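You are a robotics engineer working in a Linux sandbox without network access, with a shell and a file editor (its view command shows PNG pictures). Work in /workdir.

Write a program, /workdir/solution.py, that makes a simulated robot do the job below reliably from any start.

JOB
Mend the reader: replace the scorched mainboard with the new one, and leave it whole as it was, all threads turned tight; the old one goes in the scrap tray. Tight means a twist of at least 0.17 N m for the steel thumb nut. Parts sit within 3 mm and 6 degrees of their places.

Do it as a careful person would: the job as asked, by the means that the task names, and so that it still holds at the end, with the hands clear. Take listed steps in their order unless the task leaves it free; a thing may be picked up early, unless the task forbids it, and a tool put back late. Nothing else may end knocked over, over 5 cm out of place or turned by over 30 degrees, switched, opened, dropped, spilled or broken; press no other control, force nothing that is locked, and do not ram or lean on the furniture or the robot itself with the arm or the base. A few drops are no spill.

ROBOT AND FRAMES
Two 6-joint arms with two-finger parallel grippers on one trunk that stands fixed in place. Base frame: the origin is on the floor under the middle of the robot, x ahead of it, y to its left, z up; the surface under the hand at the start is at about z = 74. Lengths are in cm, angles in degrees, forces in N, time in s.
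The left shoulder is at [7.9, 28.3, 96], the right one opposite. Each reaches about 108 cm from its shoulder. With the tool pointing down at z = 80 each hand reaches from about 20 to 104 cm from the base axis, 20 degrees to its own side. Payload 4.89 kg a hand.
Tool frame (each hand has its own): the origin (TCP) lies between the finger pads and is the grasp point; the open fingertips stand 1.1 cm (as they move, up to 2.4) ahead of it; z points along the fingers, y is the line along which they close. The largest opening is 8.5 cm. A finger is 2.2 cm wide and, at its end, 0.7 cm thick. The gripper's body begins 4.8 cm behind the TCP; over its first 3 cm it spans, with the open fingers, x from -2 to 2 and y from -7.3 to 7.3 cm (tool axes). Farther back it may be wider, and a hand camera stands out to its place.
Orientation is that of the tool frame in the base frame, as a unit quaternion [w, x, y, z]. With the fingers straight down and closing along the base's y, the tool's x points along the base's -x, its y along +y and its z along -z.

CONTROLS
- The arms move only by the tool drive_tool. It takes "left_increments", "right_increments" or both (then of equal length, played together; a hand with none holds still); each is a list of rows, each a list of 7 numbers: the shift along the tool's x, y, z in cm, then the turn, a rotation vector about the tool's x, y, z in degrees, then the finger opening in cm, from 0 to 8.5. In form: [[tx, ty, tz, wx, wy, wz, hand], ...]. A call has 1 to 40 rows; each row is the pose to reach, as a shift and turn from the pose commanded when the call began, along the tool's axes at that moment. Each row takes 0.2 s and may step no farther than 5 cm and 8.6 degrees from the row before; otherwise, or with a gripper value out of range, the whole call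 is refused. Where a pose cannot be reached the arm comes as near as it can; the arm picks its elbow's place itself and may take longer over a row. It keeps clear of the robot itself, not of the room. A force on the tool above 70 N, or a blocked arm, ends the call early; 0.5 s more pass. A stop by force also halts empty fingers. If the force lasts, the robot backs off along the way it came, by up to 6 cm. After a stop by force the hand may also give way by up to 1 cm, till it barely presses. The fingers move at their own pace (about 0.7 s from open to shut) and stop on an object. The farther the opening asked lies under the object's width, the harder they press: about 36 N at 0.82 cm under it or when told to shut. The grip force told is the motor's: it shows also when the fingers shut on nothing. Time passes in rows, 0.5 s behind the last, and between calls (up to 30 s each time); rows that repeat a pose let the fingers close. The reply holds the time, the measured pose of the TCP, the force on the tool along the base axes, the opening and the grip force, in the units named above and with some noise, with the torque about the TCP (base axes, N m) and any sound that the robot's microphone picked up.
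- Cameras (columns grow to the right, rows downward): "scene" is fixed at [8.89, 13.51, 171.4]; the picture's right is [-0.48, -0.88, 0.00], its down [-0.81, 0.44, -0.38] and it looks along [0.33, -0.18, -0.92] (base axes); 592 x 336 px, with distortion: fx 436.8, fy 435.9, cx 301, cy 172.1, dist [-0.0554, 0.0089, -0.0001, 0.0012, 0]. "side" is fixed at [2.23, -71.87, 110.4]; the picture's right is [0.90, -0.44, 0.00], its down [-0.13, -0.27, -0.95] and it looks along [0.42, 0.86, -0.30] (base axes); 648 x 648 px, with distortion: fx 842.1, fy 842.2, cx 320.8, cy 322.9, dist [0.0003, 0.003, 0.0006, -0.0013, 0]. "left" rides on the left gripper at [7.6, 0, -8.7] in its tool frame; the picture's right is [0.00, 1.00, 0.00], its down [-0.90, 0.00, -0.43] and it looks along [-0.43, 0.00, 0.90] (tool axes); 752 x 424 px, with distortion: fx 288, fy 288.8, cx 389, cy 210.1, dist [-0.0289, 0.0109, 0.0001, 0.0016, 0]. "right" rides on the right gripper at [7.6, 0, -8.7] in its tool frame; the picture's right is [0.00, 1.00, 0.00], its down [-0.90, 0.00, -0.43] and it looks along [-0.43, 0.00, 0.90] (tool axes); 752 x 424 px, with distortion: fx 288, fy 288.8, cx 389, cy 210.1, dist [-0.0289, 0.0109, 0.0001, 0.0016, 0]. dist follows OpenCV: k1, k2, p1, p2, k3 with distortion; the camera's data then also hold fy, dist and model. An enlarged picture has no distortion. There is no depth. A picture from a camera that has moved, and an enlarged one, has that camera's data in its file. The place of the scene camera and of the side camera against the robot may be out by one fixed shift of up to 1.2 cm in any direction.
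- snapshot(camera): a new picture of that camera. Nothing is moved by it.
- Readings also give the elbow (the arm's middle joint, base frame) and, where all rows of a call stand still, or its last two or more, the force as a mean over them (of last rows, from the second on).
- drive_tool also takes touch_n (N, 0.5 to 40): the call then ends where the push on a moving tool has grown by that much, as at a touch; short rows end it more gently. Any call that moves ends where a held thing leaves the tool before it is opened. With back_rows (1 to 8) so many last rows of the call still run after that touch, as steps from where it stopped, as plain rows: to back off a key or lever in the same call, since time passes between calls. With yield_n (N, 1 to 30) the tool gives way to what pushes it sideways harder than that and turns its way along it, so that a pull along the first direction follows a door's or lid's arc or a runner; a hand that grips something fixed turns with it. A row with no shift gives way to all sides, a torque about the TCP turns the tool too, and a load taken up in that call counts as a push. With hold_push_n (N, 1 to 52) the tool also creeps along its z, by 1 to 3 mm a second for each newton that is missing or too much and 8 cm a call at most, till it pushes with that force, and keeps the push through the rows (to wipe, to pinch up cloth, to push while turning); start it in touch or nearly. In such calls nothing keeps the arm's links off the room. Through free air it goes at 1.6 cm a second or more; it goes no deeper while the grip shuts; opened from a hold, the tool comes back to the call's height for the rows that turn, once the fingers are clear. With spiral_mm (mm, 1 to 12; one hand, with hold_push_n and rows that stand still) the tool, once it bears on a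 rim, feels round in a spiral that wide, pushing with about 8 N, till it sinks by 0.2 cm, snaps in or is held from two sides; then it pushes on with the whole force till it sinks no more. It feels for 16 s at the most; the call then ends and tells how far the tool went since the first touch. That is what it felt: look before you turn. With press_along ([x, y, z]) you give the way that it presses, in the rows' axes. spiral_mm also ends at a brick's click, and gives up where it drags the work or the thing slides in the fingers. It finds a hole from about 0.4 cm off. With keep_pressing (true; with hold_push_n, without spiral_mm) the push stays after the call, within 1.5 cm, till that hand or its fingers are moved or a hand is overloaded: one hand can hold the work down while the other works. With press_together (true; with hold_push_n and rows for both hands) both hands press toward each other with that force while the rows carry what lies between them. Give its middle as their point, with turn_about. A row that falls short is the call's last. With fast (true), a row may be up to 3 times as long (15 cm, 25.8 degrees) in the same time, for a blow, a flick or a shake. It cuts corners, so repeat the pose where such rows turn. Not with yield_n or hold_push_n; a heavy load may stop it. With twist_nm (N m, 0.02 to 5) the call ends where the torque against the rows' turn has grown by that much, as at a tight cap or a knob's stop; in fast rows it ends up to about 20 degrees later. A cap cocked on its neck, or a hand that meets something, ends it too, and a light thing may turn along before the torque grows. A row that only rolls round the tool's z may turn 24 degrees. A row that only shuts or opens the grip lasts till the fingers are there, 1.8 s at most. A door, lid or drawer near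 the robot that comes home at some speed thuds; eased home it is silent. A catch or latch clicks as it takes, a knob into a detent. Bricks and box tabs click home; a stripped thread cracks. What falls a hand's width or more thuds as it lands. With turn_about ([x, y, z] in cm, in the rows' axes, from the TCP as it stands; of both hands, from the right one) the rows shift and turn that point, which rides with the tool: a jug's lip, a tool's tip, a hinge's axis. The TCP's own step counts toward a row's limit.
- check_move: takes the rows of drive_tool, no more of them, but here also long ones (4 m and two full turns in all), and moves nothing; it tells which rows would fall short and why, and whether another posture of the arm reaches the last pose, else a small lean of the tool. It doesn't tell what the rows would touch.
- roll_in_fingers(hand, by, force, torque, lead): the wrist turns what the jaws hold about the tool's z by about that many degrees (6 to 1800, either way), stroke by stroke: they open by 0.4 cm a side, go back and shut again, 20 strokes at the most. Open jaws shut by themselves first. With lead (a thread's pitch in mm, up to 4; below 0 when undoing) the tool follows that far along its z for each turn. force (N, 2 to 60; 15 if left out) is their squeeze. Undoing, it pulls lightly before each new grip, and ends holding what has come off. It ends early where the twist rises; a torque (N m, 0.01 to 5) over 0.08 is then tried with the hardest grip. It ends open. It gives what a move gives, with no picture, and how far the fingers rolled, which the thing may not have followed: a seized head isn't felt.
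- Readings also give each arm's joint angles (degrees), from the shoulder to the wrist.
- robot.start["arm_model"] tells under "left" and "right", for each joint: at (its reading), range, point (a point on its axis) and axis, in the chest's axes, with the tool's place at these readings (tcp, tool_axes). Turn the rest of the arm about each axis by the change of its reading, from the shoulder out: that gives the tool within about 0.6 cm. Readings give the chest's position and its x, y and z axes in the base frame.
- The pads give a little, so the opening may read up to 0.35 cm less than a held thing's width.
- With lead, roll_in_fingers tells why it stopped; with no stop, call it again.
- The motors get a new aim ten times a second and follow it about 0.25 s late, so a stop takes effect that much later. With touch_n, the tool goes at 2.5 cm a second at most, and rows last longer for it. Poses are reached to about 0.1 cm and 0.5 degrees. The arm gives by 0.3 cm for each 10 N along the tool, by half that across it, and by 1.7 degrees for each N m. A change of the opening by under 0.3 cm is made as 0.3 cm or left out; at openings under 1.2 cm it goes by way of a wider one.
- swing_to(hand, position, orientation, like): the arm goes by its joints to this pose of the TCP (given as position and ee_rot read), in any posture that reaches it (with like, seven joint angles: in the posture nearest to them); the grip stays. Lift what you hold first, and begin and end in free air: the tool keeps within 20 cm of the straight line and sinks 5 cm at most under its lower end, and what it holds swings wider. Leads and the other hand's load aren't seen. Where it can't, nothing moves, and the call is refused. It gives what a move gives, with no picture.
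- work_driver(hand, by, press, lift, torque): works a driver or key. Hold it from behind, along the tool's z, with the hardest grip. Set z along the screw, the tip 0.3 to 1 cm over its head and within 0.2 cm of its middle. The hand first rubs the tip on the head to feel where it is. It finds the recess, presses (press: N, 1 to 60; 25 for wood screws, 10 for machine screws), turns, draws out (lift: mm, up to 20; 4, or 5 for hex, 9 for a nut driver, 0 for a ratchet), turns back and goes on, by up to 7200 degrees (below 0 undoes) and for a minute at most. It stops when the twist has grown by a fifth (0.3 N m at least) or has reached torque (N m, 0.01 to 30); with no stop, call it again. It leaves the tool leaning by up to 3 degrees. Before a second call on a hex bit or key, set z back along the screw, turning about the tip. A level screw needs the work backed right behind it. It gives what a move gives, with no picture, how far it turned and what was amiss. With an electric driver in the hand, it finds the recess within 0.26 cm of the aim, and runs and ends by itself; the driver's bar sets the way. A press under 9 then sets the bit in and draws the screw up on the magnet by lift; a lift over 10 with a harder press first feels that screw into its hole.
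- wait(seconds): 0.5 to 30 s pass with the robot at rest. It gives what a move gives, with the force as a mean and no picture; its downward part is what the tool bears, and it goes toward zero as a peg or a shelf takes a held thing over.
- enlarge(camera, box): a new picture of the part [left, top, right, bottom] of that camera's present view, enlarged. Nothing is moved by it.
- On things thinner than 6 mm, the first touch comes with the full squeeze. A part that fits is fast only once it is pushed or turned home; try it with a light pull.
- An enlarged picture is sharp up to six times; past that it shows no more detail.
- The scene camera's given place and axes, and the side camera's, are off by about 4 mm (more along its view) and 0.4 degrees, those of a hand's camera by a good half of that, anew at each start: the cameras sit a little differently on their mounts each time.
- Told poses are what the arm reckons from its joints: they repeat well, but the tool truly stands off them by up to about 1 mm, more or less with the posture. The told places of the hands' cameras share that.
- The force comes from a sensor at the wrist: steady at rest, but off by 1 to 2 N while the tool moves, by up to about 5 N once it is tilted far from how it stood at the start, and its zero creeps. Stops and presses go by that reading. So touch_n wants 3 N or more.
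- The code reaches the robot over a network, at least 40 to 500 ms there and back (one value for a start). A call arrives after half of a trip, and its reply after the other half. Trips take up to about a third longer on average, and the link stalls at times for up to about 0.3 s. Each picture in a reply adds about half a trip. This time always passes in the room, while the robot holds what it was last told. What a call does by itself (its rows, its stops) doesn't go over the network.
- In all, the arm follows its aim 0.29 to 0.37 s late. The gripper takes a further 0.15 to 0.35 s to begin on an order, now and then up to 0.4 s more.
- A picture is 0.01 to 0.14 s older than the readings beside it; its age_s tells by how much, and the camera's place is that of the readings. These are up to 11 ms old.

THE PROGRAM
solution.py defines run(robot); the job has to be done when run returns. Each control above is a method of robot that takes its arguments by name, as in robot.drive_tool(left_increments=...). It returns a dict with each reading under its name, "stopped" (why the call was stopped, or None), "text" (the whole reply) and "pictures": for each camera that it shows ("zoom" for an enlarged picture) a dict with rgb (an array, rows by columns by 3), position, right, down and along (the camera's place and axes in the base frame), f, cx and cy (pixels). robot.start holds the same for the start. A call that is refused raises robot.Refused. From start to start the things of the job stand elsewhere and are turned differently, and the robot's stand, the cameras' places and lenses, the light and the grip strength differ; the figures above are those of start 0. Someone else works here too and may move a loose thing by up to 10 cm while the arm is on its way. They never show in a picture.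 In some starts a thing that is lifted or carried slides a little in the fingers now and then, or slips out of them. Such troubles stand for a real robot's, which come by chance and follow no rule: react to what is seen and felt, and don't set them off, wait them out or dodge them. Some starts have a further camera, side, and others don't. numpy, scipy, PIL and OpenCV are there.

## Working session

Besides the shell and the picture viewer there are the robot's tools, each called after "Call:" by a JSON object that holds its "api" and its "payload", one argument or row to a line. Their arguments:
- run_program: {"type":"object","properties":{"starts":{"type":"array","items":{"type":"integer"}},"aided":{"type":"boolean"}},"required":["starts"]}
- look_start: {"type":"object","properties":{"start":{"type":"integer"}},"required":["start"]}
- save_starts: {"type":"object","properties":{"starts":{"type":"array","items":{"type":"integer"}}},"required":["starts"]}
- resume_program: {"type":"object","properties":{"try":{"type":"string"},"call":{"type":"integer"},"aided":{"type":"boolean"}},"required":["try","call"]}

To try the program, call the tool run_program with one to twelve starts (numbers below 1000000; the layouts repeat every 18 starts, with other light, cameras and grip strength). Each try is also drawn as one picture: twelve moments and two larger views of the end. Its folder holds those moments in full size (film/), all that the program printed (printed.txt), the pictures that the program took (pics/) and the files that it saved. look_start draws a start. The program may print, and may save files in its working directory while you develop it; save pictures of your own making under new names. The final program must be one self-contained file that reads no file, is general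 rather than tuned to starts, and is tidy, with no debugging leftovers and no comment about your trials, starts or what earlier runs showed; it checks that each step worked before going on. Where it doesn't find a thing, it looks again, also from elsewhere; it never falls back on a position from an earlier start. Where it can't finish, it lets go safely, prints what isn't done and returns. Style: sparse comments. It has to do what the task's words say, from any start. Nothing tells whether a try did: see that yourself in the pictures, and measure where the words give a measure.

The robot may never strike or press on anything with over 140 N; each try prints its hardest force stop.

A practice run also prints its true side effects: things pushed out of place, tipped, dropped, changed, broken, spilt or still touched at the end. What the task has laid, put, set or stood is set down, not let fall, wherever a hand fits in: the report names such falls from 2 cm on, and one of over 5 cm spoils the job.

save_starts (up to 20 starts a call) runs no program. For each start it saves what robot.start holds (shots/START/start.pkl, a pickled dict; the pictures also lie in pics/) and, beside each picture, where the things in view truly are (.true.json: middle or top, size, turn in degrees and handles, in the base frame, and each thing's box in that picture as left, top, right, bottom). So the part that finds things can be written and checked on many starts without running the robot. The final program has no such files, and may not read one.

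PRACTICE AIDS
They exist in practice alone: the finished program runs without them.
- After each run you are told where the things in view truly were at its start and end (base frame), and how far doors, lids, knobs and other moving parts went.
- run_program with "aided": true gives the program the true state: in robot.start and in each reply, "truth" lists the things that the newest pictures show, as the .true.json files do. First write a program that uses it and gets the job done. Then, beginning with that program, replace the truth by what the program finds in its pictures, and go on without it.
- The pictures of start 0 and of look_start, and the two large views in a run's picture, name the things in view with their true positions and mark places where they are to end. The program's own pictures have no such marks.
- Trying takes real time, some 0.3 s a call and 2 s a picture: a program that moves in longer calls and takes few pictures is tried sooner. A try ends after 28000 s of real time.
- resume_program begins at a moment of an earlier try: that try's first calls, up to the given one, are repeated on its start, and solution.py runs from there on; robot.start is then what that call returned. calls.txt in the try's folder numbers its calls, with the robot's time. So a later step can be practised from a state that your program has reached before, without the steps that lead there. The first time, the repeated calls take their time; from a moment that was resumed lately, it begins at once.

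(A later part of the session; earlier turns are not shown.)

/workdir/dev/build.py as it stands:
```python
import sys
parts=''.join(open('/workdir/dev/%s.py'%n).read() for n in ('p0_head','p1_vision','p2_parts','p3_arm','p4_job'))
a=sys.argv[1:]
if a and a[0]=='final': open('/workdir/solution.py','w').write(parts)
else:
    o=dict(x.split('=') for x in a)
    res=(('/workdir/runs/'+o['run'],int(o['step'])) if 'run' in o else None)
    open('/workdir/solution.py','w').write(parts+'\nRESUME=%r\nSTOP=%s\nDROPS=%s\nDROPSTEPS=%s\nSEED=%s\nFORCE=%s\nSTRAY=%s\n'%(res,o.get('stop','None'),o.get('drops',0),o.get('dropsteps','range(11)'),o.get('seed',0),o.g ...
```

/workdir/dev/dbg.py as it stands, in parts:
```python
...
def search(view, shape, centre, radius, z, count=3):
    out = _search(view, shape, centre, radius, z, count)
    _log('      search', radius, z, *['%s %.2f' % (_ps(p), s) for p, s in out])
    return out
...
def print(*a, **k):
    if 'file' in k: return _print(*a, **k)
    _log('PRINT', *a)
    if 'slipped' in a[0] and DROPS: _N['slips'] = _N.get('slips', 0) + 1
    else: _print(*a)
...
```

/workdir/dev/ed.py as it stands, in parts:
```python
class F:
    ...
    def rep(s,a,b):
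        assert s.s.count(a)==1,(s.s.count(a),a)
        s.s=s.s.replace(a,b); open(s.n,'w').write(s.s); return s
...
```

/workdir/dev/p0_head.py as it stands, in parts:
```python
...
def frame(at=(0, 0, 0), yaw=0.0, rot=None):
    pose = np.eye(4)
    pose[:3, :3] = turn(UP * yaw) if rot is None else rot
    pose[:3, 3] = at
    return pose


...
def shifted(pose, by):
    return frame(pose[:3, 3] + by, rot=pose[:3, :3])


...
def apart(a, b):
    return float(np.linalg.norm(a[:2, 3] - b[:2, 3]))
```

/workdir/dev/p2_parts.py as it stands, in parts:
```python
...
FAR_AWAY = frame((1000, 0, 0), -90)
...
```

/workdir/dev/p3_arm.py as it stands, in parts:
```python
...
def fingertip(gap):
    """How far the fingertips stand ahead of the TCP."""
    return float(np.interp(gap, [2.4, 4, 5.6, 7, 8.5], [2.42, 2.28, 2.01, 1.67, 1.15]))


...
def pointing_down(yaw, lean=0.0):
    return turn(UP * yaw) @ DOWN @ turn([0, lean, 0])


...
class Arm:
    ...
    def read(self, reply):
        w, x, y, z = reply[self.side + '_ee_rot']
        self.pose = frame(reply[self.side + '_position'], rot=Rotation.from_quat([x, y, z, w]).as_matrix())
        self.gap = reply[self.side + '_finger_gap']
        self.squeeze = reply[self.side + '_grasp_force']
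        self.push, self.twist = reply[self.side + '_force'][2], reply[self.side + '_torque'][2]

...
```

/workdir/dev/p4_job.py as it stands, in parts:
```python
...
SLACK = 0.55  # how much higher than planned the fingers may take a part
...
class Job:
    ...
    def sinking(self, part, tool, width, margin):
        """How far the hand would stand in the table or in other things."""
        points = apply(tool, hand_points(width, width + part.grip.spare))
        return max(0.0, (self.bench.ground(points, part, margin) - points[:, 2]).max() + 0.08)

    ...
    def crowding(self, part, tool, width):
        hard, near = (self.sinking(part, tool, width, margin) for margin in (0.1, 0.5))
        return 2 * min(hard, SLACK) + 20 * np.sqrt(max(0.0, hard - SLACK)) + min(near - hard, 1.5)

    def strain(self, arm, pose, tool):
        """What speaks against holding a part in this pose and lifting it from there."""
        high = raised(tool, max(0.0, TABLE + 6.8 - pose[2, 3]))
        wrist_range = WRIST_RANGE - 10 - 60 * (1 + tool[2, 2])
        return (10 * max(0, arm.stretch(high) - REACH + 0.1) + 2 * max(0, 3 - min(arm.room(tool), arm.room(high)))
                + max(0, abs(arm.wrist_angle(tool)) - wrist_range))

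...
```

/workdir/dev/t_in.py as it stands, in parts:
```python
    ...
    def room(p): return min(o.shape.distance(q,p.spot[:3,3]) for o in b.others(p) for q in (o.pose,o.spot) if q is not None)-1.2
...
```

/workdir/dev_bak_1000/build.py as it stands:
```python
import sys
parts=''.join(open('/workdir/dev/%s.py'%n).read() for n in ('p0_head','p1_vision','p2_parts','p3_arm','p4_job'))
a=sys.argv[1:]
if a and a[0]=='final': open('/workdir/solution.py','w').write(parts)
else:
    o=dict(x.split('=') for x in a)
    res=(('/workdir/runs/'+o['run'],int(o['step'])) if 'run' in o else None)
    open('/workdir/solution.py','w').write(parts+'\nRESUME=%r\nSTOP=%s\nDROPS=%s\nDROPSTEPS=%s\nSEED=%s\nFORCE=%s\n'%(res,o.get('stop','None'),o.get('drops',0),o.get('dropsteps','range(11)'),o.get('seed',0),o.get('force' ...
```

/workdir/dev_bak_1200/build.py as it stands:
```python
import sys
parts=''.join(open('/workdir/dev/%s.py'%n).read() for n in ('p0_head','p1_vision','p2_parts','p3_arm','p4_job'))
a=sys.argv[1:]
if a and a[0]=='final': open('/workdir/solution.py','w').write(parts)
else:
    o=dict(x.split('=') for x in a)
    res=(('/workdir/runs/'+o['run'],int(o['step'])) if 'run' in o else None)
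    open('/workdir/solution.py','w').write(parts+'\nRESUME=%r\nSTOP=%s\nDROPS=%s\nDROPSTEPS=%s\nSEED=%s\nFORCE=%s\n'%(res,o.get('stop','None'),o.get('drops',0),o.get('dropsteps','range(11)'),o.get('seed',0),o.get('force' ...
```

Call:
{"api": "resume_program", "payload": {
  "try": "031_start360029",
  "call": 45
}}

```text
start 360029: the program ran to its end; ended at 506 s after 125 calls; force stops 0; side effects: none; picture: runs/033_start360029/film.png
truly, at the start (base frame, cm): reader housing middle [77.8, 0.9, 76.7], turned -123.0 degrees; mainboard middle [98.6, -20.1, 75.9], turned -16.0 degrees; yellow cover middle [78.2, 1.5, 77.8], turned -123.0 degrees; steel thumb nut middle [81.4, 6.6, 78.8], turned -123.0 degrees; steel thumb nut middle [74.9, -3.7, 78.8], turned -123.0 degrees; scrap tray top [76.0, -20.3, 74.4], turned -90.0 degrees; scrap tray middle [76.0, -20.3, 75.3], turned -90.0 degrees; leaflet middle [103.4, 12.7, 87.3], turned -86.0 degrees
truly, at the end (base frame, cm): reader housing middle [77.7, 0.9, 76.7], turned -122.0 degrees; mainboard middle [98.6, -20.1, 75.9], turned -16.0 degrees; yellow cover middle [78.1, 1.4, 77.8], turned -122.0 degrees; steel thumb nut middle [81.4, 6.6, 78.8], turned -122.0 degrees; steel thumb nut middle [79.0, 6.7, 78.8], turned -63.0 degrees; scrap tray top [76.0, -20.3, 74.4], turned -90.0 degrees; spray bottle middle [43.0, -68.0, 93.5], turned -110.0 degrees; scrap tray middle [76.0, -20.3, 75.3], turned -90.0 degrees
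Trying again: the first thumb nut had to be drawn into the open.
Trying again: the first thumb nut had to be drawn into the open.
Trying again: the first thumb nut had to be drawn into the open.
Trying again: the first thumb nut had to be drawn into the open.
Trying again: the first thumb nut had to be drawn into the open.
Trying again: the first thumb nut had to be drawn into the open.
Trying again: the first thumb nut had to be drawn into the open.
Trying again: the first thumb nut had to be drawn into the open.
Trying again: the first thumb nut had to be drawn into the open.
Stopped, as the first thumb nut had to be drawn into the open. Not done: take off the first thumb nut.
slips None calls 125 clock 505.5 cpu 23
```

```bash
cd /workdir/runs/033_start360029 && grep -v "refine" log.txt | cut -c1-200 | sed -n 1,75p; ls film
```

```text
[   1  133.6] ===== 1 take off the first thumb nut
[   1  133.6] park first thumb nut
[   1  133.6] choose first thumb nut  
[   1  133.6]    -> right  [78.15  7.29 80.81] w119 t24 width 2.38 cost 3.0 crowd 1.4 sink 0.54 stretch 72.9 room 12.4
[   2  141.2]     l 31  [ 39.95  39.94 102.  ] w-20 t0.2 gap 8.51 0.1 F [0.0, -0.3, -0.6] T [0.08, 0.02, 0.0]  
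[   2  141.2] find right cover 
[   3  148.2]     r 31  [73.71  2.95 88.14] w126 t0.4 gap 3.53 0.1 F [-0.5, 0.3, 0.7] T [-0.06, -0.08, 0.0]  
[   3  148.2] measure right cover  
[   4  148.2]    -> cover (78.11 1.60 76.00 y57.7 t0.0) from (77.55 0.75 76.00 y60.0 t0.0) 
[   4  148.2] calibrate right cover
[   5  151.5]     r 10  [77.72  2.66 88.07] w89 t0.3 gap 3.53 0.0 F [-0.1, 0.2, 1.1] T [-0.04, 0.0, 0.0]  
[   7  156.8]     r 22  [77.25  5.53 88.13] w-3 t0.3 gap 3.53 0.0 F [-0.6, -0.2, 0.6] T [0.04, -0.09, 0.0]  
[   9  159.4]     r 8  [79.9  -1.98 93.04] w3 t0.2 gap 3.53 0.0 F [-0.7, 0.5, 1.2] T [-0.07, -0.09, -0.01]  
[  11  164.3]     r 20  [78.54  0.58 88.06] w-89 t0.1 gap 3.53 0.1 F [0.3, -0.1, 1.3] T [0.03, 0.04, 0.0]  
[  12  164.3]    -> mount [ 0.276  0.007 -0.053 -0.055 -0.287 -0.059] (78.02 1.46 76.00 y57.6 t0.0)
[  12  164.3] find right first thumb nut 
[  13  171.8]     r 31  [76.07  6.91 88.12] w70 t0.3 gap 3.53 0.1 F [-0.1, -0.4, 0.2] T [0.06, -0.02, -0.01]  
[  14  175.5]     r 15  [75.2   8.98 88.12] w123 t0.2 gap 3.53 0.0 F [-0.8, 0.5, 0.6] T [-0.06, -0.12, -0.01]  
[  14  175.5] measure right first thumb nut  
[  16  180.7]     r 19  [79.76 10.51 88.1 ] w48 t0.3 gap 3.53 0.1 F [-0.6, 0.3, 0.8] T [-0.05, -0.08, 0.0]  
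[  17  180.7]    -> first thumb nut (78.82 6.56 79.50 y180.0 t180.0) from (79.00 6.80 78.00 y0.0 t0.0) anyhow
[  17  180.7] pick right first thumb nut 
[  17  180.7] pick right first thumb nut 
[  17  180.7] choose first thumb nut  
[  17  180.7]    -> right MAKESHIFT [78.13  6.16 80.47] w6 t22 width 2.38 cost -0.4 crowd 14.5 sink 0.95 stretch 67.3 room 10.8
[  17  180.7] drag right first thumb nut  
[  18  186.3]     r 14  [77.82  7.28 88.4 ] w74 t19.9 gap 0.0 30.2 F [-1.2, 0.4, 0.6] T [-0.02, -0.14, 0.05]  
[  19  192.0]     r 27 {'touch_n': 4} [78.35  7.59 81.87] w74 t19.9 gap 0.0 30.8 F [-2.0, 0.7, 1.9] T [0.0, -0.18, 0.08] stopped in row 25 (right hand): the force on the tool changed by as much as was
[  20  195.5]     r 14 {'hold_push_n': 5} [76.84  9.54 80.87] w73 t19.9 gap 0.0 30.5 F [-0.6, 0.0, 0.5] T [0.05, -0.08, 0.03]  
[  20  195.5] TROUBLE in pick the first thumb nut had to be drawn into the open
[  20  195.5] TROUBLE in pick the first thumb nut had to be drawn into the open
[  20  195.5] PRINT Trying again: the first thumb nut had to be drawn into the open.
[  20  195.5] withdraw
[  21  196.5]     l 1  [ 39.95  39.93 102.  ] w-20 t0.2 gap 8.51 0.0 F [-0.3, -0.2, -0.4] T [0.04, -0.03, -0.01]  
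[  22  198.2]     r 5  [76.35  9.18 88.41] w73 t19.9 gap 0.0 29.9 F [-1.0, 0.1, 0.2] T [0.01, -0.12, 0.03]  
[  22  198.2] choose first thumb nut  
[  22  198.2]    -> left MAKESHIFT [76.91  8.54 80.47] w-16 t22 width 2.38 cost -0.4 crowd 0.5 sink 0.27 stretch 58.8 room 10.9
[  23  204.5]     r 27  [ 42.02 -26.92 102.17] w-3 t0.3 gap 0.0 30.0 F [-0.6, 0.3, 0.4] T [-0.04, -0.07, 0.0]  
[  23  204.5] find left cover 
[  24  210.2]     l 25  [81.57 -0.6  88.07] w-10 t0.1 gap 3.44 0.1 F [-0.5, 0.2, -0.1] T [-0.01, -0.06, 0.0]  
[  24  210.2] measure left cover  
[  25  210.2]    -> cover (78.15 1.51 76.00 y57.3 t0.0) from (78.02 1.46 76.00 y57.6 t0.0) 
[  25  210.2] calibrate left cover
[  26  216.1]     l 24  [78.66  2.85 88.19] w89 t0.1 gap 3.44 0.0 F [-0.2, -0.2, -0.4] T [0.05, -0.02, 0.0]  
[  28  221.1]     l 20  [82.3   4.27 88.11] w-3 t0.3 gap 3.44 0.0 F [-0.7, -0.1, -0.2] T [0.02, -0.09, -0.01]  
[  30  223.7]     l 8  [79.25 -3.23 92.87] w3 t0.5 gap 3.44 0.0 F [-0.7, 0.3, -0.3] T [-0.02, -0.08, -0.01]  
[  32  228.6]     l 20  [77.72  0.15 88.2 ] w-89 t0.3 gap 3.44 0.0 F [-0.6, -0.2, 0.2] T [0.04, -0.06, 0.0]  
[  33  228.6]    -> mount [-0.15  -0.061 -0.027  0.07   0.029 -0.355] (77.99 1.42 76.00 y57.6 t0.0)
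[  33  228.6] find left first thumb nut 
[  34  233.5]     l 18  [81.38  5.92 88.06] w-14 t0.2 gap 3.44 0.1 F [-0.6, 0.0, -0.2] T [0.0, -0.08, -0.03]  
[  34  233.5] measure left first thumb nut  
[  36  239.7]     l 24  [80.23 10.63 88.19] w83 t0.3 gap 3.44 0.0 F [-0.3, 0.0, -0.6] T [0.02, -0.04, 0.01]  
[  37  239.7]    -> first thumb nut (78.74 6.53 79.50 y180.0 t180.0) from (77.60 8.15 77.50 y0.0 t0.0) anyhow
[  37  239.7] pick left first thumb nut 
[  37  239.7] pick left first thumb nut 
[  37  239.7] choose first thumb nut  
[  37  239.7]    -> left MAKESHIFT [78.05  6.13 80.47] w52 t22 width 2.38 cost -0.4 crowd 14.5 sink 0.95 stretch 65.1 room 12.1
[  37  239.7] drag left first thumb nut  
[  38  244.4]     l 13  [78.4   7.56 88.35] w115 t20.1 gap 0.0 29.8 F [0.4, 0.4, 0.1] T [-0.05, 0.0, -0.07]  
[  39  250.2]     l 27 {'touch_n': 4} [78.36  7.6  81.87] w116 t19.6 gap 0.0 28.8 F [0.6, 0.4, 1.4] T [0.01, 0.03, -0.06] stopped in row 26 (left hand): the force on the tool changed by as much as was
[  41  254.7]     l 1  [76.8   9.58 80.6 ] w114 t19.7 gap 0.0 29.4 F [1.5, -1.6, 2.4] T [0.03, 0.02, -0.06]  
[  41  254.7]     l 14 {'hold_push_n': 5} [76.8   9.58 80.6 ] w114 t19.7 gap 0.0 29.4 F [1.5, -1.6, 2.4] T [0.03, 0.02, -0.06]  
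[  41  254.7] TROUBLE in pick the first thumb nut had to be drawn into the open
[  41  254.7] TROUBLE in pick the first thumb nut had to be drawn into the open
[  41  254.7] PRINT Trying again: the first thumb nut had to be drawn into the open.
[  41  254.7] withdraw
[  42  256.4]     l 5  [76.78  9.64 88.29] w114 t19.6 gap 0.0 29.5 F [0.8, 0.3, -0.5] T [-0.07, 0.07, -0.09]  
[  43  257.3]     r 1  [ 42.01 -26.91 102.17] w-3 t0.3 gap 0.0 30.3 F [0.4, 0.5, 0.5] T [-0.05, 0.06, 0.0]  
[  43  257.3] choose first thumb nut  
[  43  257.3]    -> left MAKESHIFT [77.94  7.44 80.47] w140 t22 width 2.38 cost -0.4 crowd 0.5 sink 0.27 stretch 77.5 room 11.6
[  43  257.3] find left first thumb nut 
[  44  261.4]     l 11  [75.37 11.95 88.05] w133 t0.5 gap 3.47 0.1 F [-0.1, -0.1, 0.0] T [0.04, -0.02, 0.0]  
[  44  261.4] measure left first thumb nut  
[  46  267.7]     l 24  [82.95  8.04 88.17] w35 t0.3 gap 3.47 0.0 F [-0.4, 0.1, -0.3] T [-0.01, -0.04, -0.02]  
[  47  267.7]    -> first thumb nut (78.80 6.57 79.50 y180.0 t180.0) from (77.54 8.13 77.50 y0.0 t0.0) anyhow
00_0s.png
01_34s.png
02_54s.png
03_87s.png
04_118s.png
05_151s.png
06_181s.png
07_229s.png
08_274s.png
09_344s.png
10_408s.png
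11_506s.png
```

```bash
cd /workdir/runs && python - <<'E'
import glob,re
for f in sorted(glob.glob('*/log.txt')):
    L=[l for l in open(f).read().split('\n') if 'refine' not in l]
    for i,l in enumerate(L):
        m=re.search(r'\] drag (\w+) (.*?)\s*$',l)
        if m:
            name=m.group(2)
            bef=[x for x in L[:i] if '-> '+name+' (' in x]
            aft=[x for x in L[i:] if '-> '+name+' (' in x]
            g=lambda x: re.search(r'\(([^)]*)\)',x).group(1)
            mv=[x for x in L[i:i+6] if 'hold_push' in x or 'touch_n' in x]
            zz=[re.search(r'\[([^\]]*)\] w(-?\d+) t([\d.]+)',x[14:]) for x in mv]
            print(f[:15],name,'|',g(bef[-1]) if bef else None,'|',g(aft[0]) if aft else None,'|',[(z.group(1),z.group(3)) for z in zz if z])
E
```

```text
026_start1012/l clamp bar | 43.93 28.27 75.30 y97.4 t90.0 | 45.11 28.46 74.00 y98.2 t0.0 | [('44.32 28.31 78.96', '0.3'), ('46.75 28.62 78.39', '0.3')]
027_start1023/l new board | 84.60 -20.92 75.01 y-88.1 t16.5 | 83.50 -21.42 74.86 y-90.3 t2.3 | [(' 84.19 -21.07  78.06', '0.3'), (' 81.89 -21.98  77.47', '0.3')]
027_start1023/l new board | 83.50 -21.42 74.86 y-90.3 t2.3 | 82.77 -22.61 74.32 y-90.9 t4.3 | [(' 83.3  -21.62  77.83', '0.1'), (' 81.83 -23.55  76.89', '0.0')]
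027_start1023/l new board | 82.77 -22.61 74.32 y-90.9 t4.3 | 82.91 -25.13 74.03 y-91.4 t0.0 | [(' 83.61 -22.96  77.12', '19.9'), (' 83.77 -25.44  77.11', '20.1')]
027_start1023/l new board | 82.91 -25.13 74.03 y-91.4 t0.0 | 82.91 -27.59 74.03 y-91.4 t0.0 | [(' 83.67 -25.43  77.12', '19.8'), (' 83.73 -27.88  77.1 ', '20.1')]
028_start1029/l new board | 47.26 6.67 76.37 y-136.1 t21.2 | 47.17 6.79 76.41 y-134.1 t11.1 | [('47.03  6.42 79.36', '0.1'), ('44.69  5.66 79.07', '0.0')]
028_start1034/l clamp bar | 58.52 11.62 74.00 y102.8 t0.0 | 56.08 11.23 74.00 y102.8 t0.0 | [('58.27 11.53 77.26', '0.2'), ('55.82 11.16 77.26', '0.2')]
029_start1044/l scorched board | 39.64 2.63 74.00 y-173.0 t0.0 | 39.60 3.48 74.00 y179.0 t0.0 | [('39.69  2.92 76.88', '0.0'), ('39.68  5.38 76.88', '0.0')]
029_start1044/l scorched board | 39.60 3.48 74.00 y179.0 t0.0 | 39.88 4.54 74.00 y176.8 t0.0 | [('39.64  3.84 76.88', '0.2'), ('39.91  6.29 76.97', '0.3')]
029_start1044/l scorched board | 39.88 4.54 74.00 y176.8 t0.0 | 41.01 2.38 74.00 y176.8 t0.0 | [('40.04  4.26 77.42', '0.3'), ('41.21  2.09 77.44', '0.3')]
029_start1044/l scorched board | 41.01 2.38 74.00 y176.8 t0.0 | 42.08 4.48 74.00 y176.8 t0.0 | [('41.13  2.67 76.9 ', '0.4'), ('42.24  4.84 76.87', '0.3')]
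029_start1044/l scorched board | 42.08 4.48 74.00 y176.8 t0.0 | 44.17 3.20 74.00 y176.8 t0.0 | [('42.32  4.26 76.89', '0.1'), ('44.44  3.02 76.86', '0.1')]
030_start1053/l new board | 79.35 -16.70 74.00 y-67.9 t0.0 | 77.32 -18.21 74.00 y-67.9 t0.0 | [(' 79.09 -16.88  76.9 ', '0.2'), (' 77.02 -18.36  76.92', '0.2')]
030_start1054/l scorched board | 61.99 -8.91 73.98 y-175.1 t1.2 | 63.66 -7.04 73.98 y-175.1 t0.0 | [('62.23 -8.67 76.87', '0.2'), ('63.84 -6.8  76.88', '0.2')]
033_start360029 first thumb nut | 78.82 6.56 79.50 y180.0 t180.0 | 78.74 6.53 79.50 y180.0 t180.0 | [('78.35  7.59 81.87', '19.9'), ('76.84  9.54 80.87', '19.9')]
033_start360029 first thumb nut | 78.74 6.53 79.50 y180.0 t180.0 | 78.80 6.57 79.50 y180.0 t180.0 | [('78.36  7.6  81.87', '19.6'), ('76.8   9.58 80.6 ', '19.7')]
033_start360029 first thumb nut | 78.80 6.57 79.50 y180.0 t180.0 | 78.79 6.60 79.50 y180.0 t180.0 | [('78.42  7.6  81.89', '19.7'), ('76.92  9.59 80.62', '20.2')]
033_start360029 first thumb nut | 78.79 6.60 79.50 y180.0 t180.0 | 78.89 6.50 79.50 y180.0 t180.0 | [('78.45  7.66 81.88', '20.2'), ('76.85  9.6  80.61', '20.4')]
033_start360029 first thumb nut | 78.89 6.50 79.50 y180.0 t180.0 | 78.89 6.53 79.50 y180.0 t180.0 | [('78.3   7.39 81.89', '20.3'), ('76.86  9.47 80.62', '20.4')]
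033_start360029 first thumb nut | 78.89 6.53 79.50 y180.0 t180.0 | 78.88 6.60 79.50 y180.0 t180.0 | [('78.33  7.47 81.89', '20.1'), ('76.91  9.43 80.62', '20.2')]
033_start360029 first thumb nut | 78.88 6.60 79.50 y180.0 t180.0 | 78.85 6.62 79.50 y180.0 t180.0 | [('78.51  7.64 81.88', '20.2'), ('76.95  9.59 80.62', '20.2')]
033_start360029 first thumb nut | 78.85 6.62 79.50 y180.0 t180.0 | 78.86 6.62 79.50 y180.0 t180.0 | [('78.48  7.71 81.87', '19.9'), ('76.92  9.67 80.62', '19.9')]
033_start360029 first thumb nut | 78.86 6.62 79.50 y180.0 t180.0 | 78.83 6.64 79.50 y180.0 t180.0 | [('78.5   7.63 81.88', '19.7'), ('76.98  9.58 80.61', '19.8')]
033_start360029 first thumb nut | 78.83 6.64 79.50 y180.0 t180.0 | None | [('78.5   7.66 81.89', '19.7'), ('76.9   9.58 80.62', '19.9')]
```

```bash
cd /workdir/dev && python - <<'E'
from ed import F
F('p4_job').rep("""        rots = [pointing_down(yaw, lean) for lean in (0, 20) for yaw in range(0, 360, 15)]
        tool = min((frame(top - fingertip(0) * rot[:, 2], rot=rot) for rot in rots),
                   key=lambda tool: self.crowding(part, tool, 0) + self.strain(arm, part.pose, tool))
""","""        options = []
        for (lean, lowest), yaw in product(((0, 0.0), (20, -1.1)), range(0, 360, 15)):
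            tool = frame(top, rot=pointing_down(yaw, lean)) @ frame((-lowest, 0, -fingertip(0)))
            options.append((lean / 8 + self.crowding(part, tool, 0) + self.strain(arm, part.pose, tool), tool))
        tool = min(options, key=lambda option: option[0])[1]
""")
E
cat ed.py; python build.py run=032_start360029 step=1 stop=1 stray="(7,79,6.8,78)"
```

```text
class F:
    def __init__(s,n): s.n='/workdir/dev/'+n+'.py'; s.s=open(s.n).read()
    def rep(s,a,b):
        assert s.s.count(a)==1,(s.s.count(a),a)
        s.s=s.s.replace(a,b); open(s.n,'w').write(s.s); return s
    def between(s,a,b,new):
        i=s.s.index(a); j=s.s.index(b,i); s.s=s.s[:i]+new+s.s[j:]; open(s.n,'w').write(s.s); return s
```

Call:
{"api": "resume_program", "payload": {
  "try": "031_start360029",
  "call": 45
}}

```text
start 360029: the program ran to its end; ended at 354 s after 79 calls; force stops 0; side effects: none; picture: runs/034_start360029/film.png
truly, at the start (base frame, cm): reader housing middle [77.8, 0.9, 76.7], turned -123.0 degrees; mainboard middle [98.6, -20.1, 75.9], turned -16.0 degrees; yellow cover middle [78.2, 1.5, 77.8], turned -123.0 degrees; steel thumb nut middle [81.4, 6.6, 78.8], turned -123.0 degrees; steel thumb nut middle [74.9, -3.7, 78.8], turned -123.0 degrees; scrap tray top [76.0, -20.3, 74.4], turned -90.0 degrees; scrap tray middle [76.0, -20.3, 75.3], turned -90.0 degrees; leaflet middle [103.4, 12.7, 87.3], turned -86.0 degrees
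truly, at the end (base frame, cm): reader housing middle [77.7, 0.9, 76.7], turned -122.0 degrees; mainboard middle [98.6, -20.1, 75.9], turned -16.0 degrees; yellow cover middle [78.1, 1.4, 77.8], turned -122.0 degrees; steel thumb nut middle [81.4, 6.6, 78.8], turned -122.0 degrees; steel thumb nut middle [65.1, 13.1, 74.7], turned 56.0 degrees; scrap tray top [76.0, -20.3, 74.4], turned -90.0 degrees; spray bottle middle [43.0, -68.0, 93.5], turned -110.0 degrees; scrap tray middle [76.0, -20.3, 75.3], turned -90.0 degrees
Trying again: the first thumb nut had to be drawn into the open.
The reader is mended: new board in, both nuts tight, the old board in the scrap tray.
slips None calls 79 clock 353.5 cpu 10
```

```bash
cd /workdir/runs/034_start360029 && grep -v "refine\|choose" log.txt | cut -c1-175 | sed -n 22,140p | grep -v "^\[.*\]     [lr] .*F \[" ; grep -A3 "drag" log.txt | cut -c1-170
```

```text
[  17  179.9] pick right first thumb nut 
[  17  179.9]    -> right MAKESHIFT [78.13  6.16 80.47] w6 t22 width 2.38 cost -0.4 crowd 14.5 sink 0.95 stretch 67.3 room 10.8
[  17  179.9] drag right first thumb nut  
[  21  196.6] TROUBLE in pick the first thumb nut had to be drawn into the open
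[  21  196.6] TROUBLE in pick the first thumb nut had to be drawn into the open
[  21  196.6] PRINT Trying again: the first thumb nut had to be drawn into the open.
[  21  196.6] withdraw
[  23  199.3]    -> left MAKESHIFT [76.91  8.54 80.47] w-16 t22 width 2.38 cost -0.4 crowd 0.5 sink 0.27 stretch 58.8 room 10.9
[  24  205.0] find left cover 
[  25  210.8] measure left cover  
[  26  210.8]    -> cover (78.14 1.54 76.00 y57.3 t0.0) from (78.02 1.46 76.00 y57.6 t0.0) 
[  26  210.8] calibrate left cover
[  34  229.2]    -> mount [-0.127 -0.095 -0.025 -0.049 -0.019 -0.383] (77.98 1.40 76.00 y57.7 t0.0)
[  34  229.2] find left first thumb nut 
[  35  234.1] measure left first thumb nut  
[  38  239.9]    -> first thumb nut (77.42 8.27 79.50 y180.0 t180.0) from (77.60 8.15 77.50 y0.0 t0.0) anyhow
[  38  239.9] pick left first thumb nut 
[  38  239.9] pick left first thumb nut 
[  38  239.9]    -> left MAKESHIFT [77.63  7.5  80.47] w126 t22 width 2.38 cost -0.4 crowd 0.5 sink 0.27 stretch 75.5 room 11.5
[  38  239.9] reach_round left first thumb nut 
[  38  239.9]    -> left MAKESHIFT [77.63  7.5  80.47] w126 t22 width 2.38 cost -0.4 crowd 0.5 sink 0.27 stretch 75.5 room 11.5
[  45  259.6] withdraw
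[  47  261.9] lay_aside left
[  47  261.9] reserve_spot first thumb nut
[  47  261.9]    -> (65.00 13.00 74.00 y105.0 t0.0)
[  47  261.9] set_down left 
[  52  279.6]    -> left  [65.   13.   76.92] w74 t0 width 2.38 cost 0.0 crowd 0.0 sink 0.00 stretch 54.6 room 12.7
[  52  279.6] find left first thumb nut 
[  53  284.1] measure left first thumb nut  
[  56  290.3]    -> first thumb nut (65.34 14.18 75.20 y-110.0 t90.0) from (65.00 13.00 74.00 y75.0 t0.0) anyhow
[  56  290.3] pick left first thumb nut 
[  56  290.3] pick left first thumb nut 
[  56  290.3]    -> left MAKESHIFT [64.73 12.49 77.17] w93 t22 width 2.38 cost -0.4 crowd 0.0 sink 0.00 stretch 56.2 room 11.2
[  56  290.3] reach_round left first thumb nut 
[  56  290.3]    -> left MAKESHIFT [64.73 12.49 77.17] w93 t22 width 2.38 cost -0.4 crowd 0.0 sink 0.00 stretch 56.2 room 11.2
[  63  314.3] withdraw
[  65  316.6] lay_aside left
[  65  316.6] reserve_spot first thumb nut
[  65  316.6]    -> (65.00 13.00 74.00 y70.0 t0.0)
[  65  316.6] set_down left 
[  70  333.7]    -> left  [65.   13.   76.92] w69 t0 width 2.38 cost 0.0 crowd 0.0 sink 0.00 stretch 54.6 room 12.7
[  70  333.7] find left first thumb nut 
[  71  337.8] measure left first thumb nut  
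[  74  344.0]    -> first thumb nut (64.95 13.12 74.00 y-0.0 t0.0) from (65.00 13.00 74.00 y70.0 t0.0) anyhow
[  74  344.0] PRINT The reader is mended: new board in, both nuts tight, the old board in the scrap tray.
[  74  344.0] withdraw
[  77  351.6] withdraw
[  79  353.5] PRINT slips None calls 79 clock 353.5 cpu 10
[  17  179.9] drag right first thumb nut  
[  18  186.6]     r 19  [78.61  6.82 88.13] w-25 t0.3 gap 0.0 30.2 F [-0.3, -0.1, 0.5] T [0.03, -0.02, -0.02]  
[  19  192.2]     r 26 {'touch_n': 4} [78.64  6.8  81.88] w-25 t0.3 gap 0.0 30.9 F [-0.3, 0.1, 0.8] T [-0.02, -0.03, 0.01] stopped in row 25 (right hand): the force on th
[  21  196.6]     r 1  [77.1   8.8  81.88] w-27 t0.1 gap 0.0 29.9 F [-0.3, 0.0, 1.7] T [0.01, -0.03, -0.01]  
```

```bash
cd /workdir/dev && python - <<'E'
from ed import F
f=F('p4_job')
f.rep("""        hemmed_in = self.sinking(part, grasp.tool, grasp.width, 0.1) > SLACK + 0.2 or arm.room(grasp.tool) < -1
        if way is not None and (hemmed_in or len(part.misses) > 2):
""","""        stuck = apart(part.pose, part.drawn_from) < 0.5
        hemmed_in = self.sinking(part, grasp.tool, grasp.width, 0.1) > SLACK + 0.2
        if way is not None and (hemmed_in and not stuck or arm.room(grasp.tool) < -1 or len(part.misses) > 2):
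""")
f.rep("""        part.pose, part.misses = shifted(part.pose, 2 * way), []
""","""        part.drawn_from, part.pose, part.misses = part.pose, shifted(part.pose, 2 * way), []
""")
f.rep("""        self.astray, self.misses = False, []

    @property""","""        self.astray, self.misses, self.drawn_from = False, [], FAR_AWAY

    @property""")
f.rep("ATTEMPTS = 10","ATTEMPTS = 12")
E
grep -n "def apart" -A3 p0_head.py; (python mock.py 0 1 2 3 4 5 6 7 8 > /tmp/m1.txt 2>&1 & python mock.py 9 10 11 12 13 14 15 16 17 > /tmp/m2.txt 2>&1; wait); cut -c1-150 /tmp/m1.txt /tmp/m2.txt | tail -40; python build.py drops=1 dropsteps="(1,2,9,10)" seed=7
```

```text
81:def apart(a, b):
82-    return float(np.linalg.norm(a[:2, 3] - b[:2, 3]))
83-
84-
0 clock 613 room 2.6 stretch 70.5 w 160 cpu 14 nut:l0 nut:l0 cov:l0 bar:l0 boa:r0 boa:r0 bar:l0 cov:l0 nut:l0 nut:l0 nut:l0 nut:l0
1 clock 615 room 2.6 stretch 69.3 w 160 cpu 13 nut:l0 nut:l0 cov:l0 bar:l0 boa:r0 boa:r0 bar:l0 cov:l0 nut:l0 nut:l0 nut:l0 nut:l0
2 clock 599 room 2.1 stretch 63.1 w 160 cpu 14 nut:l0 nut:l0 cov:l0 bar:l0 boa:r0 boa:r0 bar:l0 cov:l0 nut:l0 nut:l0 nut:l0 nut:l0
3 clock 615 room 1.7 stretch 62.2 w 160 cpu 14 nut:l0 nut:l0 cov:l0 bar:l0 boa:r0 boa:r0 bar:l0 cov:l0 nut:l0 nut:l0 nut:l0 nut:l0
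4 clock 605 room 2.5 stretch 60.3 w 160 cpu 14 nut:l0 nut:l0 cov:l0 bar:l0 boa:r0 boa:r0 bar:l0 cov:l0 nut:l0 nut:l0 nut:l0 nut:l0
5 clock 608 room 1.4 stretch 56.4 w 161 cpu 13 nut:l0 nut:l0 cov:l0 bar:l0 boa:r0 boa:r0 bar:l0 cov:l0 nut:l0 nut:l0 nut:l0 nut:l0
     ('left', array([ 59.4,  39.2, 104.5]), 0, -12, array([ 46.9,  50.4, 128.7]), None, [], array([58., 19.]))
6 clock 609 room 1.6 stretch 77.4 w 160 cpu 13 nut:l0 nut:l0 cov:l0 bar:l0 boa:r0 boa:r0 bar:l0 cov:l0 nut:l0 nut:l0 nut:l0 nut:l0
7 clock 621 room 2.6 stretch 72.1 w 160 cpu 14 nut:l0 nut:l0 cov:l0 bar:l0 boa:r0 boa:r0 bar:l0 cov:l0 nut:l0 nut:l0 nut:l0 nut:l0
8 clock 606 room 1.7 stretch 74.8 w 160 cpu 13 nut:l0 nut:l0 cov:l0 bar:l0 boa:r0 boa:r0 bar:l0 cov:l0 nut:l0 nut:l0 nut:l0 nut:l0
9 clock 630 room 2.6 stretch 73.0 w 161 cpu 14 nut:l0 nut:l0 cov:l0 bar:l0 boa:r0 boa:r0 bar:l0 cov:l0 nut:l0 nut:l0 nut:l0 nut:l0
10 clock 612 room 2.6 stretch 74.3 w 160 cpu 14 nut:l0 nut:l0 cov:l0 bar:l0 boa:r0 boa:r0 bar:l0 cov:l0 nut:l0 nut:l0 nut:l0 nut:l0
11 clock 632 room 1.3 stretch 81.1 w 160 cpu 14 nut:l0 nut:l0 cov:l0 bar:l0 boa:r0 boa:r16 bar:l0 cov:l0 nut:l0 nut:l0 nut:l0 nut:l0
     ('right', array([ 65.9, -30.4, 101.1]), 0, 2, array([ 55.5, -43.5, 125.3]), None, [], array([93., 12.]))
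12 clock 612 room -1.4 stretch 63.9 w 160 cpu 14 nut:l0 nut:l0 cov:l0 bar:l0 boa:r0 boa:r0 bar:l0 cov:l0 nut:l0 nut:l0 nut:l0 nut:l0
     ('left', array([ 55.7,  43.5, 104.3]), 0, -17, array([ 42.2,  53.2, 128.5]), None, [], array([75.,  1.]))
13 clock 605 room -0.7 stretch 59.0 w 160 cpu 14 nut:l0 nut:l0 cov:l0 bar:l0 boa:r0 boa:r0 bar:l0 cov:l0 nut:l0 nut:l0 nut:l0 nut:l0
     ('left', array([ 46.5,  43.7, 101.1]), 0, -22, array([ 32.3,  52.5, 125.3]), None, [], array([65.,  6.]))
14 clock 606 room 2.5 stretch 72.8 w 160 cpu 14 nut:l0 nut:l0 cov:l0 bar:l0 boa:r0 boa:r0 bar:l0 cov:l0 nut:l0 nut:l0 nut:l0 nut:l0
15 clock 642 room 2.6 stretch 81.2 w 160 cpu 15 nut:l0 nut:r0 cov:l0 bar:l0 boa:r0 boa:r0 bar:l0 cov:l0 nut:l0 nut:l0 nut:l12 nut:r0
16 clock 604 room 2.3 stretch 61.5 w 160 cpu 14 nut:l0 nut:l0 cov:l0 bar:l0 boa:r0 boa:r0 bar:l0 cov:l0 nut:l0 nut:l0 nut:l0 nut:l0
17 clock 610 room -0.4 stretch 79.8 w 160 cpu 13 nut:l0 nut:l0 cov:l0 bar:l0 boa:r0 boa:r0 bar:l0 cov:l0 nut:l0 nut:l0 nut:l0 nut:l0
     ('left', array([ 62.3,  41.4, 102.8]), 0, -13, array([ 49.5,  52.2, 127. ]), None, [], array([84., -7.]))
```

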